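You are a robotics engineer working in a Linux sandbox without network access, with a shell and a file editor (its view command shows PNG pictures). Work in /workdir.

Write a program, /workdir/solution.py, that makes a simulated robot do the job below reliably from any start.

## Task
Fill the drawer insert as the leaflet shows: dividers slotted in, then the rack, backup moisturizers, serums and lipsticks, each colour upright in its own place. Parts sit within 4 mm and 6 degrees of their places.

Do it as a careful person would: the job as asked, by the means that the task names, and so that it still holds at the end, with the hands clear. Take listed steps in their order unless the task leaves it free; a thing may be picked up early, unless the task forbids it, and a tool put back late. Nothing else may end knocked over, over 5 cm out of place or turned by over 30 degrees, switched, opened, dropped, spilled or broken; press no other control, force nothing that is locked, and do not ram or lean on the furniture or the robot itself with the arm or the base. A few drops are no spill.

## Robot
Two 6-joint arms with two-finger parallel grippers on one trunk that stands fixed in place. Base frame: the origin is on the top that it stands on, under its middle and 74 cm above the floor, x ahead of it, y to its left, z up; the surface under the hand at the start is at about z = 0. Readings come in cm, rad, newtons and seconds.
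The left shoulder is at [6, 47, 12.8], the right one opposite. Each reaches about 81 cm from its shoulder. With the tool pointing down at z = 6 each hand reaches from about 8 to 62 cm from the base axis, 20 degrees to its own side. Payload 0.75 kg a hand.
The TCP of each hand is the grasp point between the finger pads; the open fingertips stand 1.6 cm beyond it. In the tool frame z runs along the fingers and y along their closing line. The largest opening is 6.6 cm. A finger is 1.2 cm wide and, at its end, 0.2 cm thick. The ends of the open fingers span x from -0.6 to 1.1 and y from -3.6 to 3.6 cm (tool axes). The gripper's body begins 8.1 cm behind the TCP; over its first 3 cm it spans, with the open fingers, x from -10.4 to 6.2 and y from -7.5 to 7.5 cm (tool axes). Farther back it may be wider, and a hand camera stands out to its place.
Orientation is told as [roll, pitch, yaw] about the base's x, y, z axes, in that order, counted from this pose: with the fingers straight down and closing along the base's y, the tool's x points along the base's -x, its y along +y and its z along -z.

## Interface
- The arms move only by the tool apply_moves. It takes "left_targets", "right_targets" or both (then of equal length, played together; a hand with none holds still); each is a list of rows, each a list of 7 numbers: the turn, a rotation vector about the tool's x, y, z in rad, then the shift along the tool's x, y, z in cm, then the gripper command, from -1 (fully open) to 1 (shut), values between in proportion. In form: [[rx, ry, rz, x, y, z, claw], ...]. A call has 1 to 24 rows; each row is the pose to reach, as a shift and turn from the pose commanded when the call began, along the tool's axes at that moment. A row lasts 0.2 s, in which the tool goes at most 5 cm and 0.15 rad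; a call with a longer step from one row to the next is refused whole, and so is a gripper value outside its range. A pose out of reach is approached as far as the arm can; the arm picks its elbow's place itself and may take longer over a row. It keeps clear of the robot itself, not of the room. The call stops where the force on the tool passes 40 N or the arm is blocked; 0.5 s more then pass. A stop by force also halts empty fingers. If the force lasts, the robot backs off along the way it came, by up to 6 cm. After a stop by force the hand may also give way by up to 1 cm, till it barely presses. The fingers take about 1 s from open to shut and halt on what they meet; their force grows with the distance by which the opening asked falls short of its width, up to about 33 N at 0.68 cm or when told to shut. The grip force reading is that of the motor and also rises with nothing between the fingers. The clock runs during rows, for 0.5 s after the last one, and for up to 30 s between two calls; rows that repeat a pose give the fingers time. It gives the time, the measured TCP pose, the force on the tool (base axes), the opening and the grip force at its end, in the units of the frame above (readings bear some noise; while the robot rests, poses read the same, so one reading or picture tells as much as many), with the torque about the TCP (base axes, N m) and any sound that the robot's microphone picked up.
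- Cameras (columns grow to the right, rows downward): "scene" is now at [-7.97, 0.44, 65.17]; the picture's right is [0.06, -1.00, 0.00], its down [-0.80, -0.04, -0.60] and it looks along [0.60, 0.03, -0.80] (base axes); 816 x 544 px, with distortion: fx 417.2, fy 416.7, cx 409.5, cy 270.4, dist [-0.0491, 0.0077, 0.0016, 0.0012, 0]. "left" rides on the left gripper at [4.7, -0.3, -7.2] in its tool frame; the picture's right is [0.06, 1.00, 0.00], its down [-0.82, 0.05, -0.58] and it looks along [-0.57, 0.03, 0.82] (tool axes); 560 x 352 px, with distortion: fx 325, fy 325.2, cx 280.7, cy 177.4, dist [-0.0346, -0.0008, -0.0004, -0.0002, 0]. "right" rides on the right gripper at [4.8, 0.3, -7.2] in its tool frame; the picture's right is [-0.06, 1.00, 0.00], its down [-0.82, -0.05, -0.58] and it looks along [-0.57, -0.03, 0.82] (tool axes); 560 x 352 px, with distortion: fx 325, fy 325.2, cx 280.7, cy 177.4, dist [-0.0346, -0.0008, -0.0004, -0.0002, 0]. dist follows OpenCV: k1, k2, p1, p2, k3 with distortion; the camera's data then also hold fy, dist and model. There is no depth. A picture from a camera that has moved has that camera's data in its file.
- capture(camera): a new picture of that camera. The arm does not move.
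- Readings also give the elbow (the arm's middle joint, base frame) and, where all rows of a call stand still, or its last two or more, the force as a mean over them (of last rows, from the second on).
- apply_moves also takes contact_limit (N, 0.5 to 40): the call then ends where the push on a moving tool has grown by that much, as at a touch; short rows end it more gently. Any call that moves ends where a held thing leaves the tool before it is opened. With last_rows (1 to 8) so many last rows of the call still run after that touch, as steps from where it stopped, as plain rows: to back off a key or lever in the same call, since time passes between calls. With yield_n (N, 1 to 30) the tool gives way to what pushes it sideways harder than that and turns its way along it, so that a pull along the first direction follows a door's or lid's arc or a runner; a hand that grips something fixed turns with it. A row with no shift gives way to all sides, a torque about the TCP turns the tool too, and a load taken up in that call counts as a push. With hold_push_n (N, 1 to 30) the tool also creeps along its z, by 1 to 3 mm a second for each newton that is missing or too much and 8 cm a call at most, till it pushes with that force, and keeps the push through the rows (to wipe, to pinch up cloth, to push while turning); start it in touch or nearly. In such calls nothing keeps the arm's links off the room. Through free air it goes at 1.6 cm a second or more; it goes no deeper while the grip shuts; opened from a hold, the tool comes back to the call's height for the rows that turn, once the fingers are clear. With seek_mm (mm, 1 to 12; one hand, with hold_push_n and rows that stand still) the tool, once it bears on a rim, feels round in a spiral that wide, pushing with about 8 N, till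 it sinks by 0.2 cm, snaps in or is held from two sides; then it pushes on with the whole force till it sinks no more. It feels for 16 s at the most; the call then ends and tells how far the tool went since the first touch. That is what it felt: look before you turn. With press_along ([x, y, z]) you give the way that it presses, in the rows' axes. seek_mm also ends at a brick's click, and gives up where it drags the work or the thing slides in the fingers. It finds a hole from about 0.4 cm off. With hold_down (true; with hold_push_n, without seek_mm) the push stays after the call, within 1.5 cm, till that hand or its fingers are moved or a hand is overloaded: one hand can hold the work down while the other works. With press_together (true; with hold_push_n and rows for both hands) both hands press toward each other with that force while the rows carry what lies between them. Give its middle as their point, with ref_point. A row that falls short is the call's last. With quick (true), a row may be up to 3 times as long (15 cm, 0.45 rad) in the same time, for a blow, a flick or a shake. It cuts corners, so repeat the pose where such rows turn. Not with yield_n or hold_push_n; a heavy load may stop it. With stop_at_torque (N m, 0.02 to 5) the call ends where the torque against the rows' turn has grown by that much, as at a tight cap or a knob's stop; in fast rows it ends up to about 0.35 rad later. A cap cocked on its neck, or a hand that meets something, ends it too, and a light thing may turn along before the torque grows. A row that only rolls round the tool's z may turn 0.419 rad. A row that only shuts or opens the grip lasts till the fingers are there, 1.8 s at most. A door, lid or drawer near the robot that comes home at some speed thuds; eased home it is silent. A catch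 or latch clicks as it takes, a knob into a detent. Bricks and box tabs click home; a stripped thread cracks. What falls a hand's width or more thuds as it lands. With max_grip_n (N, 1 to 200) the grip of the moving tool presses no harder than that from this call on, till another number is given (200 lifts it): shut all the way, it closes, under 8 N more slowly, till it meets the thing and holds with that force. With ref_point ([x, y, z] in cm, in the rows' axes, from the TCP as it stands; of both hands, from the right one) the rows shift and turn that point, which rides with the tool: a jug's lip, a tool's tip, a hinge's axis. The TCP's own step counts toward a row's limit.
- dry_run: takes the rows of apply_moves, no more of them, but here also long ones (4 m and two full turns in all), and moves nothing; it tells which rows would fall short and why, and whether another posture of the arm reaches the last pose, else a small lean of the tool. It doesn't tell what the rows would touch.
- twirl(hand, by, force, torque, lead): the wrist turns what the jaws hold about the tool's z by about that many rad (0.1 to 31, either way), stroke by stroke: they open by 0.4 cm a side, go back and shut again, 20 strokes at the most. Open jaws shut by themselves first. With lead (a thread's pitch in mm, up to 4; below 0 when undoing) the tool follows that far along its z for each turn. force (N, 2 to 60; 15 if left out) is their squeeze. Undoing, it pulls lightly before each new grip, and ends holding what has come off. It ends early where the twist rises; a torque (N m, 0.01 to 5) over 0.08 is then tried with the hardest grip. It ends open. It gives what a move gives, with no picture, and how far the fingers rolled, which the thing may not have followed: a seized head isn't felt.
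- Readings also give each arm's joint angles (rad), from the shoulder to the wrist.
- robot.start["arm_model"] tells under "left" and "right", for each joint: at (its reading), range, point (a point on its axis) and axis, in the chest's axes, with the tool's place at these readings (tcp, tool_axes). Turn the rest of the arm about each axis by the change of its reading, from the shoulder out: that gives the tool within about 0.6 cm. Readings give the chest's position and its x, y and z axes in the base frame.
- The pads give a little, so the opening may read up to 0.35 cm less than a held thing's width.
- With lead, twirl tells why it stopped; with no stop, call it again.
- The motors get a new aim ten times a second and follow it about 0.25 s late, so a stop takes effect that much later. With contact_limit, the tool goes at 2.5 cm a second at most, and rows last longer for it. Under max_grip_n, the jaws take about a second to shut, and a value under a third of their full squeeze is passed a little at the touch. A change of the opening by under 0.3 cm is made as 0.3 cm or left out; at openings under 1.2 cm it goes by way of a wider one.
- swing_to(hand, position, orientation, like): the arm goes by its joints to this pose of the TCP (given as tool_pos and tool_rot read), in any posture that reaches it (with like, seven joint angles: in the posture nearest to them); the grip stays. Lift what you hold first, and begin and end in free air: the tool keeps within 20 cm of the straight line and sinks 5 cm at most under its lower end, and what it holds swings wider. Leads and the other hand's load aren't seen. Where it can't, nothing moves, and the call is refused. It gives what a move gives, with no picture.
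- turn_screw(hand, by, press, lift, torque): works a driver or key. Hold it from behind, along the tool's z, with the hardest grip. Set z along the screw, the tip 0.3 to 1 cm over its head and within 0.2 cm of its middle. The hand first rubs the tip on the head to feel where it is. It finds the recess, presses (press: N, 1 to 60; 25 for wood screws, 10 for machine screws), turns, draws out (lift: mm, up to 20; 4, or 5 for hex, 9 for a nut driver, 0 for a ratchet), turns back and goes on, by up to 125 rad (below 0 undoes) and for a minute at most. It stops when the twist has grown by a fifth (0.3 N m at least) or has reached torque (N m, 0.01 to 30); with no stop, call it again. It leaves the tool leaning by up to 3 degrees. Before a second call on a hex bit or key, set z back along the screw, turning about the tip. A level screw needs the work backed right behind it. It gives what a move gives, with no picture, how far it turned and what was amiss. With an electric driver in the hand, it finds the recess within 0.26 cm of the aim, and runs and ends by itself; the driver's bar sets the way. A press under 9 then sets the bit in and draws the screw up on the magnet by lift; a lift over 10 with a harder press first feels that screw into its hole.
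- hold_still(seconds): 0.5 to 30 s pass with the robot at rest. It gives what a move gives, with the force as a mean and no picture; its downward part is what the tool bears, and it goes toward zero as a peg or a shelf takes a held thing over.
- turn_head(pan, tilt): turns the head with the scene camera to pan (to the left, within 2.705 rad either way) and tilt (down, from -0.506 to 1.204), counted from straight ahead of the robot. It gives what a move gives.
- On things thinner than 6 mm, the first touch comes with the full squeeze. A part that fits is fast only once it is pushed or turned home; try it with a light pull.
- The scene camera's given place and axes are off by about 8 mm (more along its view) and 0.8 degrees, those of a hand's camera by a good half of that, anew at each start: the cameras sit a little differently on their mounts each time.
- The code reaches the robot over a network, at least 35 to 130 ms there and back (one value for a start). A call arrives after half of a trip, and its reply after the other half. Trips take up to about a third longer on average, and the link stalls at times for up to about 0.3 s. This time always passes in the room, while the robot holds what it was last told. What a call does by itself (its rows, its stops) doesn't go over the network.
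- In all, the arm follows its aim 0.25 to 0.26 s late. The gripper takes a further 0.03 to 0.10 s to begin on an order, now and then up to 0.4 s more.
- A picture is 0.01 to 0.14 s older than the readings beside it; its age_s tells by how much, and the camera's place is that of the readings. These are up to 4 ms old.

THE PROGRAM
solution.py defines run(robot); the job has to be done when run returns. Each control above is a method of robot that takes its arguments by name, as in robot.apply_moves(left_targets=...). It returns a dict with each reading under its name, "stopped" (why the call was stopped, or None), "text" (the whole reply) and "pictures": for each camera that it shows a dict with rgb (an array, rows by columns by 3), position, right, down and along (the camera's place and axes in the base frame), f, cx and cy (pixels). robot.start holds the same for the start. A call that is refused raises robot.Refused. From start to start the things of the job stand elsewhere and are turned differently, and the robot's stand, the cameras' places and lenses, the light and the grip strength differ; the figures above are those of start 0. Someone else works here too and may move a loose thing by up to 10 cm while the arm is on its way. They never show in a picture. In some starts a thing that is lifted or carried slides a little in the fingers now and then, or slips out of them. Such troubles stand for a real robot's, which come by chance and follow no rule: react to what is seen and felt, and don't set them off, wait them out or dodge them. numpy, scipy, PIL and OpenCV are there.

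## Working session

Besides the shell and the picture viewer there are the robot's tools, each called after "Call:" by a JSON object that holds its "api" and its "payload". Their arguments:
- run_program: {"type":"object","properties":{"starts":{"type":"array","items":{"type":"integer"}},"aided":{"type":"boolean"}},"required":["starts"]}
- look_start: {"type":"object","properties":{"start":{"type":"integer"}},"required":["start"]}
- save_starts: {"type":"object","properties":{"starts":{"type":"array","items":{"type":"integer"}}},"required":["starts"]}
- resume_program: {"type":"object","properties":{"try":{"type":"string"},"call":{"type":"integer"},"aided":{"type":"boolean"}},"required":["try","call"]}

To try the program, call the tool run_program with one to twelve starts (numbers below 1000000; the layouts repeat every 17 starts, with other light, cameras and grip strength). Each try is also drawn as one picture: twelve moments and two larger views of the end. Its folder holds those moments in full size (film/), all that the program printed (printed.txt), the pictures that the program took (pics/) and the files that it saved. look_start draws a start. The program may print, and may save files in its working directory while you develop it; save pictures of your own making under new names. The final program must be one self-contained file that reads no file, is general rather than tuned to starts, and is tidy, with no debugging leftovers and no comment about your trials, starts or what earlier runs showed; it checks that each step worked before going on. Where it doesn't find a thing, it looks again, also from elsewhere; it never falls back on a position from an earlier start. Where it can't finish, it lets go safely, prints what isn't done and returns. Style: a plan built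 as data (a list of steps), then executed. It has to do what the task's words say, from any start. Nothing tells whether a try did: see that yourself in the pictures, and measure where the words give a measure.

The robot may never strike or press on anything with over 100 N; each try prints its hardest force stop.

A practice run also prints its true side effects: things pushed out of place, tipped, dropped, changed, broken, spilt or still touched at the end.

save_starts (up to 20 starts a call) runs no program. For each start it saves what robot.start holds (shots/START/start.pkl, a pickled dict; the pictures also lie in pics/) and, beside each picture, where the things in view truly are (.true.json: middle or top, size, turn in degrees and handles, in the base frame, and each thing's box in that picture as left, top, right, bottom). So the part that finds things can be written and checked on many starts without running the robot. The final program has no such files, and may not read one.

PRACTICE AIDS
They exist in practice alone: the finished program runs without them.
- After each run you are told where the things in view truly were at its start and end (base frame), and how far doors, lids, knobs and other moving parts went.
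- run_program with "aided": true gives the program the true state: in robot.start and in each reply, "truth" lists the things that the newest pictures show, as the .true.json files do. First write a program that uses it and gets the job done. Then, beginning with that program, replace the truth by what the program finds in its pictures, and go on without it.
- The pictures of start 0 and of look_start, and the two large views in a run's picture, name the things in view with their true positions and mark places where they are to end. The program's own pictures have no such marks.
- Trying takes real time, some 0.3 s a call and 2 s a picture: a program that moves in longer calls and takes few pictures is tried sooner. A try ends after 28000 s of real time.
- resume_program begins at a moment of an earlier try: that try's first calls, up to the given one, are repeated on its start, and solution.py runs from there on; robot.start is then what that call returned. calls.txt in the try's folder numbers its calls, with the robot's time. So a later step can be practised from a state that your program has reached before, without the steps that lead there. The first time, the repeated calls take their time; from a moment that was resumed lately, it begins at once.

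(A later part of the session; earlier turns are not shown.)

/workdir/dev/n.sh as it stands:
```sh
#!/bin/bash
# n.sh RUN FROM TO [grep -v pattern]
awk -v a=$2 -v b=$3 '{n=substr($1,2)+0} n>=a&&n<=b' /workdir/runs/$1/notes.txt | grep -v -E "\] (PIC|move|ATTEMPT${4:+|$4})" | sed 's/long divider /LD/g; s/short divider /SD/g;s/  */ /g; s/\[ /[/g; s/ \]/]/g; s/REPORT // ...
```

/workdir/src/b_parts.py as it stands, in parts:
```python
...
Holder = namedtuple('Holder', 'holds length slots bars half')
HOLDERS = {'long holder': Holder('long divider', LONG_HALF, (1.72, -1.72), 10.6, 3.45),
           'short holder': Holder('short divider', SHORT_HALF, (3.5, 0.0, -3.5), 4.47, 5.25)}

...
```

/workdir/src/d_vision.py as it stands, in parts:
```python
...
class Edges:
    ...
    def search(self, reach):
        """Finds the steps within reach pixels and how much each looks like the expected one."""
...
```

```bash
cd /workdir && cat dev/lib.py | head -70
```

```text
import glob,os,pickle,sys,time,json
sys.path.insert(0,'/workdir/dev')
for _f in sorted(glob.glob('/workdir/src/*.py')): exec(compile(open(_f).read(),_f,'exec'))
np.set_printoptions(precision=3,suppress=True,linewidth=170)
def draw(view,edges,scale=2,flip=None,crop=None,gamma=1):
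    im=np.ascontiguousarray((255*(np.clip(view.rgb[...,::-1],0,255)/255)**gamma).astype(np.uint8))
    im=cv2.resize(im,None,fx=scale,fy=scale,interpolation=cv2.INTER_CUBIC)
    for e in edges:
        if e.view is not view: continue
        px=view.project(apply(e.thing.T,e.points))[0]; s=e.support() if hasattr(e,'weight') else np.ones(len(px))
        for p,k in zip(px,s):
            cv2.circle(im,tuple(int(v) for v in np.round(((p+.5)*scale-.5)*16)),10 if scale<3 else 18,(0,255,0) if k>.4 else (0,0,255),-1,cv2.LINE_AA,4)
    if crop is not None: im=im[int(crop[1]*scale):int(crop[3]*scale),int(crop[0]*scale):int(crop[2]*scale)]
    if view.size[0]<600 if flip is None else flip: im=im[::-1,::-1]
    return np.ascontiguousarray(im)
def render(view,scene,scale=1,alpha=.5,flip=None,gamma=1):
    """picture with the outlines of the rendered models"""
    W,H=(view.size*scale).astype(int);px=(np.stack(np.meshgrid(np.arange(W),np.arange(H)),-1).reshape(-1,2)+.5)/scale-.5
    r=[cast(scene,view.T[:3,3],view.rays(c)) for c in np.array_split(px,max(1,len(px)//30000))]
    d,m,n,o=[np.concatenate(x) for x in zip(*r)];lab=(o*64+m).reshape(H,W);n=n.reshape(H,W,3)
    ed=np.zeros((H,W),bool)
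    ed[1:]|=(lab[1:]!=lab[:-1])|(np.sum(n[1:]*n[:-1],2)<.6);ed[:,1:]|=(lab[:,1:]!=lab[:,:-1])|(np.sum(n[:,1:]*n[:,:-1],2)<.6)
    im=draw(view,[],scale,False,None,gamma)[:H,:W];im[ed]=im[ed]*(1-alpha)+np.array([0,255,0])*alpha
    if view.size[0]<600 if flip is None else flip: im=im[::-1,::-1]
    return np.ascontiguousarray(im)
def tile(ims,cols,out):
    ims=list(ims);H=max(i.shape[0] for i in ims);W=max(i.shape[1] for i in ims)
    ims=[np.pad(i,((0,H-i.shape[0]),(0,W-i.shape[1]),(0,0))) for i in ims]
    while len(ims)%cols: ims.append(ims[0]*0)
    cv2.imwrite(out,np.vstack([np.hstack(ims[i:i+cols]) for i in range(0,len(ims),cols)]))
def bundle(P,sig,build,items,iters=8,widths=(3,2.5,2,1.5,1.2,1,.8,.8),step=4):
    """Fits shape parameters. build(P)->{key:Shape}; items: (beliefs, [(view,thing)], scene()); things carry .key"""
    P0=dict(P);keys=[k for k in P if sig.get(k,.3)>0];n=len(keys)
    Ls=[]
    for B,_,_ in items:
        w,V=np.linalg.eigh(B.cov);Ls.append([V[:,w>1e-10]*np.sqrt(w[w>1e-10]),np.zeros((w>1e-10).sum())])
    for it in range(iters):
        w=widths[min(it,len(widths)-1)]
        S=build(P); D=[build({**P,k:P[k]+1e-5}) for k in keys]
        A=np.diag([1/sig.get(k,.3)**2 for k in keys]);b=A@np.array([P0[k]-P[k] for k in keys]);back=[];sup=[]
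        for (B,pairs,scene),Lu in zip(items,Ls):
            L,u=Lu;H=np.eye(len(u));g=-u.copy();C=np.zeros((len(u),n))
            for f in B.frames:
                if getattr(f,'key',None) in S: f.shape=S[f.key]
            for v,th in pairs:
                e=Edges(v,th,scene(v),step)
                if len(e)<5: continue
                e.search(int(3*w+2)); miss=e.misses();Jt,Jc=e.slopes(); J=(Jt@th.jacobian()+Jc@v.frame.jacobian())@L
                Jp=np.zeros((len(e),n))
                if getattr(th,'key',None) in S:
                  eye=apply(inverse(th.T),v.T[:3,3]);base=th.shape.outline(eye)[0]
                  for k,Sk in enumerate(D):
                    o=Sk[th.key].outline(eye)[0]
                    if len(o)==len(base): Jp[:,k]=np.sum(((o-base)[e.index]/1e-5)@th.T[:3,:3].T*Jt[:,:3],1)
                  sup.append(e.support().mean())
                Jp[np.abs(Jp)>1e3]=0
                p=e.weight*np.exp(-.5*(miss/w)**2);p/=p.sum(1,keepdims=True)+OUTLIER
                W=p.sum(1)[:,None];r=(p*miss).sum(1)
                H+=(J*W).T@J;g+=J.T@r;C+=(J*W).T@Jp;A+=(Jp*W).T@Jp;b+=Jp.T@r
            Hi=np.linalg.inv(H);A-=C.T@Hi@C;b-=C.T@Hi@g;back.append((B,Lu,Hi,g,C))
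        d=np.linalg.solve(A,b)*1.2
        for k,x in zip(keys,d): P[k]+=x
        for B,Lu,Hi,g,C in back: du=Hi@(g-C@d);Lu[1]+=du;B.correct(Lu[0]@du)
    S=build(P)
    for B,_,_ in items:
        for f in B.frames:
            if getattr(f,'key',None) in S: f.shape=S[f.key]
    print('support',round(np.mean(sup),3),{k:round(float(P[k]),3) for k in keys})
    return P
def note(*a): pass
```

```bash
cd /workdir && cat > dev/gaps.py <<'E'
"""gaps.py RUNS: moves at which the opening of a holding hand changed"""
import sys,re,glob
for d in sorted(x for a in sys.argv[1:] for x in glob.glob(f'/workdir/runs/{a}')):
    held={};last=None;out=[];lifts=0
    for l in open(d+'/notes.txt'):
        m=re.match(r'\[(\d+)\] move (\w+) (\d+) \[.*?\] \[.*?\] ([\d.]+) \[(.*?)\] (.{0,20})',l)
        if m:
            last=m[2]
            if last in held:
                n,g,k=held[last];gap=float(m[4]);held[last]=(n,g,k+1)
                if m[3]=='2' and gap>g+.4: del held[last]
                elif abs(gap-g)>.045 or 'stopped' in m[6]:
                    out.append(f'{m[1]} {n} #{k}/{m[3]} {g}->{gap} {"LOST" if "stopped" in m[6] else ""}');held[last]=(n,gap,k+1)
                    if 'stopped' in m[6]: del held[last]
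        m=re.search(r'GRIPPED (.*?) ([\d.]+) \[',l)
        if m: held[last]=(m[1],float(m[2]),0);lifts+=1
    print(d[14:],lifts,'; '.join(out))
E
python3 dev/gaps.py "01[5-9]_*" 2>&1 | sed 's/short divider /SD/g; s/long divider /LD/g' | cut -c1-700
```

```text
015_start34 17 
015_start37 21 
015_start39 25 
015_start42 21 
015_start45 23 797 red lipstick #0/5 1.76->0.0 LOST
015_start49 6 
016_start51 22 
016_start52 21 
016_start59 22 
016_start61 23 
016_start62 22 
016_start66 22 
017_start51 0 
017_start66 0 
018_start66 0 
019_start53 24 654 rack #1/24 4.64->0.0 LOST; 1191 brown serum #0/5 3.52->1.95 LOST; 1229 brown serum #1/10 3.55->0.0 LOST
019_start54 21 
019_start55 5 402 SD3 #0/5 0.32->0.4 ; 404 SD3 #1/23 0.4->0.0 LOST; 849 SD3 #5/11 0.32->0.49 ; 861 SD3 #14/5 0.49->0.43 
019_start56 3 
019_start57 22 
019_start58 29 3219 brown serum #0/5 3.54->1.0 LOST
019_start60 21 
019_start63 24 
019_start64 21 
019_start65 21 
019_start67 20 
019_start83 3 
```

```bash
cd /workdir && dev/n.sh 019_start83 60 375 "WATCH|SETTLE|DRY|POST|SEARCH" | grep -v "no place\|CHECKPOINT" | cut -c1-110
```

```text
[62] hover LD2
[63] REACHED [.055 .021 -.022 .002 -.007 -.004]
[64] GRIPPED LD2 .32 [.016 .011 -.041 .002 -.005 .]
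[71] above LD2 off [.01 -.02 4.27] [-.2 .2 -.2]
[76] above LD2 off [.04 . 3.2] [-.1 -.1 -.1]
[77] DOWN [-.083 .107 -.155 .001 .003 .] [-.7 -1.1 3.4]
[80] down LD2 off [-.08 .07 1.98] [.4 -.2 .1]
[81] DOWN [-.013 -.033 .101 -.003 .002 -.002] [3.3 -4.6 7.6]
[84] down LD2 off [-.03 -.16 .13] [-.1 -1. -.]
[90] left LD2 off [.03 -.04 .05] [-. -.9 .]
[91] MOVE LD1 inf None
[91] MOVE LD1 inf None
[91] MOVE LD1 4.078 ('left', array([1.74, . , 2.45]), array([34.428, 3.267, 1.776]))
[106] MOVE LD1 4.368 ('left', array([-.66, . , 2.45]), array([36.093, 3.098, 1.806]))
[110] hover LD1
[114] hover LD1
[115] REACHED [.05 -.011 .037 -.001 . -.002]
[116] GRIPPED LD1 .32 [.02 -.001 -.043 -.001 .001 -.002]
[123] above LD1 off [.02 .09 4.35] [. .6 -.1]
[127] above LD1 off [-.04 -.08 3.35] [.1 -.5 -.1]
[132] DOWN [.001 -.054 -.047 -.007 -.002 .001] [2.1 -3.8 5.]
[135] down LD1 off [. -.12 2.12] [-2.3 .1 .1]
[135] AGAIN
[139] down LD1 off [. -.1 4.04] [-.2 . -.]
[143] above LD1 off [-.01 -.02 3.25] [-.4 -. -.]
[144] DOWN [-.019 .019 -.104 .005 .001 .] [-.6 1.6 2.7]
[147] down LD1 off [-.07 .03 2.03] [.2 .4 -.]
[148] DOWN [.047 -.075 .062 .001 -.001 -.001] [-3.2 4.1 4.8]
[151] down LD1 off [.05 -.01 .01] [-.1 -.3 .]
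[157] left LD1 off [.04 -.01 .04] [-.1 -.1 -.]
[186] MOVE SD1 11.913 ('right', array([-2.284, . , 2.631]), array([21.413, -9.975, .848]))
[215] MOVE SD2 10.905 ('right', array([1.721, . , 2.443]), array([21.413, -9.975, .848]))
[249] MOVE SD3 11.464 ('right', array([1.602, . , 2.314]), array([21.413, -9.975, .848]))
[254] hover SD2
[259] hover SD2
[261] REACHED [-.053 -.089 -.149 -.001 -.006 .003]
[262] GRIPPED SD2 .32 [-.063 -.119 -.219 -.001 -.005 -.001]
[271] above SD2 off [.68 -.02 2.33] [1. -4.1 .4]
[278] above SD2 off [-.09 -.02 1.64] [-.2 . .2]
[280] DOWN [.05 .075 .079 . -.006 -.002] [-4. -8.2 2.5]
[283] down SD2 off [-.07 .09 .35] [.2 -.2 -.2]
[284] DOWN [.035 .128 .335 .005 -.005 -.006] [-.3 2.8 9.2]
[287] down SD2 off [-.06 .09 .51] [1.1 -3.8 -.4]
[288] DOWN [.106 .264 .673 .005 -.006 .003] [2.8 9.3 4.]
[291] down SD2 off [-.22 .09 .49] [.3 -3.4 .3]
[291] AGAIN
[295] down SD2 off [-.15 -.02 2.02] [-.5 2.4 .5]
[299] above SD2 off [.03 .02 1.48] [. -. -.]
[301] DOWN [.106 .022 .142 .001 -.004 .003] [-.6 -1.8 8.4]
[304] down SD2 off [.03 .08 .61] [.9 -3.4 -.1]
[304] AGAIN
[308] down SD2 off [-.15 .04 2.27] [.2 -.5 .2]
[313] above SD2 off [-.04 -.09 1.59] [.2 -.6 .2]
[315] DOWN [.146 .28 .406 .018 -.01 -.006] [. 1.3 13.9]
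[318] down SD2 off [-.23 .1 .47] [.5 -3. -.9]
[318] AGAIN
[322] down SD2 off [-.06 .14 2.06] [.2 -.7 .4]
[329] above SD2 off [.04 .16 1.37] [.2 -.7 .4]
[333] DOWN [.01 .121 .451 .01 -.004 -.001] [-1.5 -2. 14.7]
[336] down SD2 off [-.1 .11 .53] [.5 -3.9 -.]
[336] AGAIN
[340] down SD2 off [-.08 -.01 2.19] [.2 .5 -.]
[344] above SD2 off [.15 -.05 1.48] [.2 -.4 .2]
[345] DOWN [.115 .175 .446 .007 -.008 -.004] [-.3 . 14.9]
[348] down SD2 off [-.02 .11 .55] [.9 -4. -.2]
[348] AGAIN
[352] down SD2 off [-.02 -.01 2.15] [.1 .6 -.2]
[356] above SD2 off [-.14 -.01 1.51] [.5 -.5 .2]
[357] DOWN [.139 .28 .409 .007 -.006 -.006] [1.1 .4 16.]
[360] down SD2 off [-.38 .15 .51] [.8 -3.7 -.1]
[360] AGAIN
[364] down SD2 off [-.21 -.01 2.26] [.1 .3 -.4]
[364] TROUBLE the SD2 does not go in
```

```bash
cd /workdir && dev/n.sh 019_start58 150 1100 "WATCH|SETTLE|DRY|POST|SEARCH" | grep -v "no place\|CHECKPOINT\|hover\|above\|REACHED" | grep -B200 -m1 "MOVE rack" | cut -c1-100
```

```text
[174] MOVE SD1 11.211 ('right', array([1.721, . , 2.443]), array([22.209, -5.225, .802]))
[210] MOVE SD2 11.583 ('right', array([-2.44, . , 2.55]), array([22.209, -5.225, .802]))
[247] MOVE SD3 11.631 ('right', array([-2.44, . , 2.55]), array([22.209, -5.225, .802]))
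[258] GRIPPED SD1 .32 [.057 .06 -.013 . -.001 .001]
[276] DOWN [.051 -.049 .045 .003 .001 .002] [.1 -.3 7.]
[279] down SD1 off [.06 .05 .25] [-.2 .4 .1]
[280] DOWN [.066 .07 .227 .003 -.004 -.004] [-2.7 -7.6 5.1]
[283] down SD1 off [-.06 .09 .18] [. -.4 -.2]
[289] left SD1 off [-.07 .07 .14] [-.1 -.1 -.2]
[302] MOVE SD1 4.628 ('left', array([-2.06, . , 2.55]), array([42.978, 12.397, 1.848]))
[322] MOVE SD2 12.448 ('right', array([-2.383, . , 2.683]), array([22.186, 16.092, .874]))
[343] MOVE SD3 12.465 ('right', array([-2.383, . , 2.683]), array([22.186, 16.092, .874]))
[354] GRIPPED SD1 .32 [.012 .108 -.135 -.001 .006 -.003]
[369] DOWN [-.179 .026 -.23 .001 .006 .001] [-6.3 5.3 .8]
[372] down SD1 off [-.16 .02 1.95] [.1 -.2 .]
[373] DOWN [.003 -.152 .123 -.007 . .002] [-4.2 2. 6.]
[376] down SD1 off [.03 -.11 .1] [-.8 . .5]
[382] left SD1 off [.03 -.06 .09] [.7 -.1 .2]
[406] MOVE SD2 11.981 ('right', array([-2.44, . , 2.55]), array([22.17 , -5.137, .829]))
[434] MOVE SD3 11.932 ('right', array([1.721, . , 2.443]), array([22.17 , -5.137, .829]))
[444] GRIPPED SD3 .32 [-.025 -.01 -.141 -. -.004 -.004]
[460] DOWN [.051 -.055 .02 -.002 . .004] [-.1 .9 4.7]
[463] down SD3 off [.07 -.06 .25] [-.1 -. .]
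[464] DOWN [-.035 .092 .227 .003 -.005 .001] [-5.5 -12. 4.4]
[467] down SD3 off [-.12 .1 .23] [.1 -.2 .4]
[473] left SD3 off [-.12 .07 .13] [.1 -. .3]
[481] MOVE SD2 12.471 ('right', array([-2.383, . , 2.683]), array([22.201, 16.049, .883]))
[481] MOVE SD3 4.945 ('left', array([-2.06, . , 2.55]), array([42.994, 5.219, 1.857]))
[493] GRIPPED SD3 .32 [.006 .079 -.126 .003 -.003 .]
[515] DOWN [-.179 -.037 -.024 -.004 .002 .001] [.8 . 4.6]
[518] down SD3 off [-.14 -.08 2.11] [-. -.2 .]
[519] DOWN [.006 -.054 .133 -.007 -.003 .002] [-4.6 7.1 3.8]
[522] down SD3 off [-. -.09 .11] [-1. .1 .1]
[528] left SD3 off [-.02 -.04 .08] [.7 . -.]
[532] MOVE SD2 7.064 ('right', array([-2.579, . , 2.443]), array([42.895, -1.951, 1.872]))
[542] GRIPPED SD2 .32 [-.011 .008 -.181 -.001 -.002 .001]
[556] DOWN [.221 .212 .585 .013 -.012 .002] [-8.7 -15.2 1.9]
[559] down SD2 off [.24 .13 2.62] [.7 -. -1.5]
[559] AGAIN
[563] down SD2 off [-.08 -.14 3.93] [-.4 -. -.4]
[571] DOWN [-.163 .282 .419 .008 -.005 -.] [-10.7 -16. 1.3]
[574] down SD2 off [-.18 .33 2.66] [.3 -.2 -.1]
[574] AGAIN
[578] down SD2 off [-.02 -.08 3.84] [-.2 .4 -.4]
[583] DOWN [-.01 .292 .277 .006 -.007 .004] [-6.1 -7. 3.1]
[586] down SD2 off [-.03 .23 2.52] [.3 -2.3 -.3]
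[586] AGAIN
[590] down SD2 off [.13 -.19 4.02] [-.3 -.1 -.]
[596] DOWN [-.042 .067 .343 .008 -.008 -.001] [-7.8 -11. 3.6]
[599] down SD2 off [-.03 .3 2.54] [.4 -2.5 .1]
[599] AGAIN
[603] down SD2 off [.04 -.29 3.91] [-.4 .1 -.3]
[613] DOWN [-.036 .178 .319 .005 -.008 .003] [-7.5 -10. 1.8]
[616] down SD2 off [-.05 .23 2.53] [.2 -2.4 .2]
[616] AGAIN
[620] down SD2 off [-.04 -.25 3.94] [. .2 -.1]
[625] DOWN [-.145 .407 .478 .012 -.011 .006] [-2.1 -1.1 5.5]
[628] down SD2 off [.03 .45 2.61] [.8 -1.6 .]
[628] AGAIN
[632] down SD2 off [-.03 -.12 3.85] [-.3 -. .3]
[632] TROUBLE the SD2 does not go in
[652] DOWN [-.167 .143 .78 .014 -.003 -.] [-4. -8.6 10.]
[655] down SD2 off [-.14 -.21 1.08] [.2 -.7 -.2]
[655] AGAIN
[659] down SD2 off [.19 -.11 2.04] [.2 -.6 .]
[664] DOWN [.035 .256 .069 .006 .001 -.003] [-5.2 -15. .7]
[667] down SD2 off [-.31 -.01 .29] [-.4 . .1]
[668] DOWN [-.063 .104 .266 .005 -.001 .004] [6.7 18.7 .2]
[671] down SD2 off [-.09 -.01 .21] [.5 -.3 .4]
[677] left SD2 off [-.06 -.01 .16] [-. -.2 .2]
[677] MOVE SD2 7.035 ('right', array([-3.279, . , 2.443]), array([43.309, -1.05 , 1.813]))
[687] GRIPPED SD2 .32 [.068 -.06 -.195 -.005 -.005 .002]
[709] DOWN [-.036 .292 .211 .005 -.008 .005] [1.3 4.6 5.]
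[712] down SD2 off [.02 .46 2.42] [.6 -3.7 -.]
[712] AGAIN
[716] down SD2 off [-.05 -.14 4.01] [-.6 -.2 .]
[723] DOWN [-.083 .287 .419 .004 -.009 .001] [-9.9 -13. 1.7]
[726] down SD2 off [-.02 .37 2.65] [.5 -2.3 -.1]
[726] AGAIN
[730] down SD2 off [-.05 -.18 4.05] [-.4 -.5 .2]
[740] DOWN [-.028 .245 .3 .007 -.007 .002] [-13.5 -19.4 -1.4]
[743] down SD2 off [-.01 .32 2.61] [.5 -3.2 -.2]
[743] AGAIN
[747] down SD2 off [-.04 -.24 4.16] [-.4 -.3 .1]
[758] DOWN [-.081 .193 .135 .002 -.003 .002] [-14.9 -20.4 -2.8]
[761] down SD2 off [.02 .47 2.49] [-.1 -4.1 .]
[761] AGAIN
[765] down SD2 off [-.08 -.09 4.02] [.3 .2 -.1]
[773] DOWN [.006 .058 .002 -.001 -.007 -.004] [8.9 12.3 5.9]
[776] down SD2 off [.01 -.12 2.35] [-.1 -5.1 -.5]
[776] AGAIN
[776] TROUBLE the SD2 has shifted too far in the fingers
[798] DOWN [-.028 -.002 -.003 .004 -.001 .004] [.4 2.9 4.2]
[801] down SD2 off [-.06 -.04 .3] [.2 .3 .]
[802] DOWN [.081 .128 .278 .007 -.001 .004] [-5.7 -12.7 5.4]
[805] down SD2 off [-.1 .04 .21] [-.2 -.2 .3]
[811] left SD2 off [-.12 .02 .22] [-.5 -.5 .6]
[811] MOVE SD2 6.679 ('right', array([-2.216, . , 2.631]), array([43.326, -.686, 1.816]))
[822] GRIPPED SD2 .32 [-.087 .034 -.075 .002 .001 .001]
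[843] DOWN [-.002 .274 .441 .008 -.011 .001] [-12.6 -16.2 2.]
[846] down SD2 off [.06 .25 2.71] [-.2 -2.3 -.2]
[846] AGAIN
[850] down SD2 off [-.04 -.07 3.84] [-.2 .1 -.]
[860] DOWN [-.038 .331 .261 .007 -.011 .005] [-4. -5.2 2.3]
[863] down SD2 off [.06 .4 2.6] [-.4 -3.7 -.2]
[863] AGAIN
[867] down SD2 off [.01 -.01 4.09] [-.2 -. .4]
[877] DOWN [-.039 .195 .265 .003 -.009 -.001] [-14.8 -18. -.8]
[880] down SD2 off [.09 .06 2.57] [-.8 -4.4 -.7]
[880] AGAIN
[884] down SD2 off [-.01 -.16 4.01] [-.5 .1 .3]
[890] DOWN [.016 .312 .389 .009 -.012 -.003] [3. 2.5 5.6]
[893] down SD2 off [.09 .52 2.7] [-.4 -3.3 -.2]
[893] AGAIN
[897] down SD2 off [.03 -.15 4.02] [-.2 -.1 .]
[911] DOWN [-.075 .191 .428 .005 -.005 .005] [-14.2 -18.5 -.7]
[914] down SD2 off [-.03 .08 2.68] [-.2 -2.5 -.1]
[914] AGAIN
[918] down SD2 off [. -.7 4.2] [.5 -.4 .1]
[918] TROUBLE the SD2 has shifted too far in the fingers
[935] DOWN [.123 -.048 .085 .001 -.005 .004] [-4.1 -8.1 2.5]
[938] down SD2 off [.06 .03 .33] [-.2 -.1 .]
[939] DOWN [.015 .16 .3 .005 -.007 .007] [. 1. 9.]
[942] down SD2 off [-.18 .03 .26] [.2 -.5 .9]
[948] left SD2 off [-.15 -.02 .13] [.6 .3 .9]
[948] MOVE SD2 6.981 ('right', array([-2.216, . , 2.631]), array([43.229, .266, 1.914]))
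[958] GRIPPED SD2 .32 [-.006 -.061 -.017 .001 -.002 .001]
[971] DOWN [.028 .235 .518 .011 -.012 -.001] [-12.6 -17.6 -.9]
[974] down SD2 off [.08 .27 2.67] [.6 -1. .]
[974] AGAIN
[978] down SD2 off [-.02 -.01 3.96] [. -. -.]
[990] DOWN [.008 .191 .282 .007 -.01 -.004] [1.3 2.8 6.1]
[993] down SD2 off [.07 .13 2.4] [.5 -2.5 -.9]
[993] AGAIN
[997] down SD2 off [-.13 -.12 3.81] [-.2 .9 .5]
[1004] DOWN [-.062 .251 .326 .005 -.004 -.005] [-12.9 -19.1 -.6]
[1007] down SD2 off [.02 .11 2.48] [.3 -1.4 -.8]
[1007] AGAIN
[1011] down SD2 off [.03 -.06 4.1] [-.1 .2 .1]
[1022] DOWN [-.027 .154 .233 .008 -.011 -.005] [-6.9 -9.2 3.2]
[1025] down SD2 off [.04 .21 2.47] [.4 -2.6 -.8]
[1025] AGAIN
[1029] down SD2 off [-.01 -.07 4.05] [.4 .1 .2]
[1042] DOWN [.143 .07 -.12 .002 -.005 .] [-2.6 -2.1 -1.1]
[1045] down SD2 off [.01 .02 2.02] [.1 -.8 -.1]
[1046] DOWN [.019 .146 .159 .006 -.002 -.005] [.8 1.4 3.5]
[1049] down SD2 off [.01 .06 .08] [.1 -.2 -.6]
[1055] left SD2 off [.09 .03 -.02] [.1 -. -.4]
[1055] MOVE rack 7.145 ('right', array([.183, . , 4.677]), array([33.242, 6.793, 1.992]))
```

```bash
cd /workdir; ls; wc -l src/*.py dev/*.py
```

```text
bak
dev
old
pics
runs
shots
solution.py
src
start0
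v
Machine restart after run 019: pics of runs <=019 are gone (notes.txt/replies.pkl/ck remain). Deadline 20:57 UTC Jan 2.
Run 019 (12 starts): fails 83,56 (short divider won't go in + no place to set down), 55 (long divider pulled out/insert dragged), 67 (serum by wall), 58 slow (serum by foot).
   117 src/a_geometry.py
   231 src/b_models.py
    81 src/b_parts.py
    39 src/b_r_things.py
    98 src/c_beliefs.py
   244 src/d_vision.py
   211 src/e_finding.py
   113 src/f_hand.py
   172 src/g_arm.py
   255 src/h_world.py
   137 src/i_motion.py
   156 src/j_survey.py
    41 src/k_a_places.py
   168 src/k_grasps.py
    57 src/l_a_watching.py
   226 src/l_b_skills.py
   185 src/m_plan.py
    52 dev/base0.py
     6 dev/build.py
    27 dev/bundle.py
    28 dev/calib_insert.py
    45 dev/calib_insert2.py
    14 dev/camposes.py
    59 dev/debug.py
    37 dev/fingers.py
    17 dev/gaps.py
    16 dev/left.py
    88 dev/lib.py
    15 dev/mont.py
    18 dev/plot.py
    15 dev/pp.py
    12 dev/r.py
    18 dev/replay.py
    25 dev/rerun.py
    21 dev/s.py
    64 dev/shapes.py
    21 dev/t1.py
    15 dev/t10.py
    18 dev/t11.py
    12 dev/t12.py
    22 dev/t13.py
    21 dev/t14.py
    13 dev/t15.py
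    11 dev/t16.py
    30 dev/t17.py
    30 dev/t18.py
     7 dev/t19.py
    16 dev/t2.py
     8 dev/t20.py
    14 dev/t21.py
    15 dev/t22.py
    13 dev/t23.py
     5 dev/t24.py
    12 dev/t25.py
    23 dev/t26.py
    28 dev/t27.py
    32 dev/t28.py
    23 dev/t3.py
    33 dev/t30.py
    14 dev/t31.py
    18 dev/t32.py
    25 dev/t33.py
    17 dev/t34.py
    11 dev/t35.py
    20 dev/t36.py
    27 dev/t37.py
    17 dev/t38.py
    14 dev/t39.py
    11 dev/t4.py
     5 dev/t40.py
    10 dev/t41.py
     9 dev/t42.py
    15 dev/t5.py
    11 dev/t6.py
     8 dev/t7.py
     9 dev/t8.py
    17 dev/t9.py
    39 dev/tab.py
     8 dev/x_all.py
    30 dev/x_collect.py
    10 dev/x_long.py
    15 dev/x_noise.py
    20 dev/x_probe.py
     7 dev/x_probe2.py
     3 dev/x_survey.py
  3920 total
```

```bash
cd /workdir; cat src/m_plan.py
```

```text
# ----------------------------------------------------------------------------
# Getting out of trouble
# ----------------------------------------------------------------------------


def back_off(world, arm):
    """Takes a hand straight up from the work, and notes if it has lost what it held."""
    if arm.load is not None and not grips(arm, arm.load):
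        arm.load.attach(None)
        arm.load.doubted, arm.load = True, None
    if moving_points(arm, arm.q)[:, 2].min() < TALLEST - 3.0:
        arm.follow([raised(arm, arm.q, LIFT * share) for share in eased(6)])
    if arm.load is None and arm.claw > -1.0:
        arm.set_gap(FULL_GAP)


def set_down(world, arm):
    """Puts what a hand holds into the place for a stop that suits its grasp best."""
    planner = Planner(world, arm.load)
    for group in stops(world, arm.load):
        move = cheapest(planner.move(None, place) for place in group)
        if move.arm:
            return Placing(world, arm, move.place).run()
    raise Trouble(f'there is no place to set the {arm.load.name} down')


def lower_and_open(world, arm):
    """Takes what a hand holds down to whatever is below it, and lets go."""
    obstacles, path = Obstacles(world), [arm.q]
    while len(path) < 100:
        points = moving_points(arm, path[-1])
        if obstacles.clearance(points) < 0.6 or np.min(points[:, 2] - world.ground(points[:, :2])) < 0.6:
            break
        path.append(raised(arm, path[-1], -0.5))
    arm.follow(path)
    arm.set_gap(GRIPS[arm.load.kind].opening)
    back_off(world, arm)


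def recover(world):
    """Gets both hands clear and empty, and looks again for all that is in doubt."""
    for arm in world.arms.values():
        back_off(world, arm)
    search(world, [thing for thing in world.things.values() if thing.doubted])
    for arm in world.arms.values():
        if arm.load is not None:
            set_down(world, arm)


def make_room(world, thing, place):
    """Takes away the neighbour that is most in the way of grasping a thing."""
    others = [t for t in world.resting([thing]) if norm(t.middle - thing.middle) < 16.0 and not t.placed and not KINDS[t.kind].turns]
    move = Planner(world, thing, others).first_move(place)
    if move.arm:
        hand = cKDTree(apply(move.start @ move.grasp, hand_skin(GRIPS[thing.kind].opening)))
        for other in sorted(others, key=lambda t: hand.query(apply(t.T, t.shape.skin(0.6)))[0].min()):
            planner = Planner(world, other)
            for group in stops(world, other, thing.middle):
                away = cheapest(planner.move(other.T, stop) for stop in group)
                if away.arm:
                    return transfer(world, other, away)
    outside = np.any(np.abs(apply(inverse(world.insert.T), thing.middle)[:2]) > OUTER)
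    if outside and Planner(world, thing, [world.insert]).first_move(place).arm:
        return shove_insert(world, thing)
    raise Trouble(f'neither hand can get at the {thing.name}')


# ----------------------------------------------------------------------------
# The job
# ----------------------------------------------------------------------------

# A step puts one of the parts whose names begin with part into a place. Later steps can't do without a needed one.
Step = namedtuple('Step', 'part place needed')
MOVES_PER_STEP, PASSES = 12, 2
ALLOWED_SHIFT, ALLOWED_TURN = 0.4, np.radians(6)


def make_plan(world):
    plan = [Step('long divider', in_insert(world, x, 0.0, ACROSS), True) for x in LONG_ROWS]
    plan += [Step('short divider', in_insert(world, SHORT_ROW, y), True) for y in SHORT_GROOVES]
    plan += [Step('rack', in_insert(world, RACK_ROW, 0.0, ACROSS), True)]
    for colours, kind, row in ((JARS, 'jar', JAR_ROW), (SERUMS, 'serum', SERUM_ROW)):
        plan += [Step(f'{colour} {kind}', in_insert(world, row, y), False) for colour, y in zip(colours, CELLS)][::-1]
    return plan + [Step(f'{colour} lipstick', in_rack(world, 2 - k), False) for k, colour in enumerate(LIPSTICKS)]


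def sits(thing, place, share=0.8):
    """Whether a thing is in a place, within this share of what the job allows."""
    seat = place.at(0.0)
    turn = min(norm(offset(T, seat)[3:]) for T in like_poses(thing, thing.T)) if KINDS[thing.kind].turns else angle_between(thing.T[:3, 2], seat[:3, 2])
    return norm(thing.middle - apply(seat, thing.shape.middle)) < share * ALLOWED_SHIFT and turn < share * ALLOWED_TURN


def parts_for(world, step):
    return [thing for thing in world.things.values() if thing.name.startswith(step.part) and not thing.placed]


def is_done(world, step):
    """A part that is seen to sit in the step's place counts as placed, and from then on rides with its base."""
    for thing in parts_for(world, step):
        if thing in world.resting() and not thing.doubted and sits(thing, step.place):
            thing.placed = step.place
            thing.attach(step.place.base)
            thing.put(min(like_poses(thing, thing.T), key=lambda T: norm(offset(T, step.place.at(0.0)))))
    return any(thing.placed is step.place for thing in world.things.values())


def advance(world, step):
    """Makes the next move for a step."""
    parts = parts_for(world, step)
    if not any(thing.found for thing in parts):
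        search(world, parts)
    moves = [(Planner(world, thing).first_move(step.place), thing) for thing in parts if thing.found]
    if not moves:
        raise Trouble(f'no {step.part} is to be seen')
    move, thing = min(moves, key=lambda pair: pair[0].cost)
    if move.arm:
        transfer(world, thing, move)
    else:
        make_room(world, thing, step.place)


def do_step(world, step):
    """Tells whether the step got done."""
    for _ in range(MOVES_PER_STEP):
        if is_done(world, step):
            break
        checkpoint(world, step.part)  #DBG
        try:
            recover(world)
            if not is_done(world, step):
                advance(world, step)
        except Trouble as trouble:
            print(f'{step.part}: {trouble}')
            note('TROUBLE', trouble)  #DBG
    return is_done(world, step)


def inspect(world):
    """Looks at the rack and the goods once more, and takes those that no longer sit in their places off the list."""
    views = [view for arm in free_arms(world) for view in look_from(world, arm, world.insert.middle, INSPECTION_VIEW)]
    placed = [thing for thing in world.things.values() if thing.placed]
    world.insert.loosen(4 * STIRRED)
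    world.fit(views, [world.insert, *placed])
    for thing in placed:
        if not thing.kind.endswith('divider') and len(world.support(views, thing)) >= 20:
            guesses = [(thing.T, 0.1 * STIRRED), (thing.T, spread((0.3, 0.3, 0.1), min(0.05, 0.3 / thing.shape.radius)))]
            support = world.weigh(views, thing, [world.insert], guesses)
            report(world, 'inspect %.2f' % support, thing, thing.placed.base, thing.placed.seat)  #DBG
            if support < 0.7 * LEAST_SUPPORT or not sits(thing, thing.placed, 1.0):
                thing.placed, thing.doubted = None, True


def leave(world):
    """Gets both hands empty and clear of the work, as far as that can be done."""
    for arm, action in product(world.arms.values(), (back_off, set_down, back_off, lower_and_open, rest)):
        if arm.load is not None or action in (back_off, rest):
            try:
                action(world, arm)
            except Trouble as trouble:
                print(trouble)


def carry_out(world, plan):
    for _ in range(PASSES):
        world.barred = []
        if not all(do_step(world, step) or not step.needed for step in plan):
            return
        inspect(world)
        if all(is_done(world, step) for step in plan):
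            return


def run(robot):
    world = World(robot)
    plan = make_plan(world)
    try:
        survey(world)
        carry_out(world, plan)
    except Trouble as trouble:
        print(trouble)
    checkpoint(world, 'end')  #DBG
    leave(world)
    left = [step.part for step in plan if not is_done(world, step)]
    print('Not done: ' + ', '.join(left) if left else 'The insert is filled.')
```

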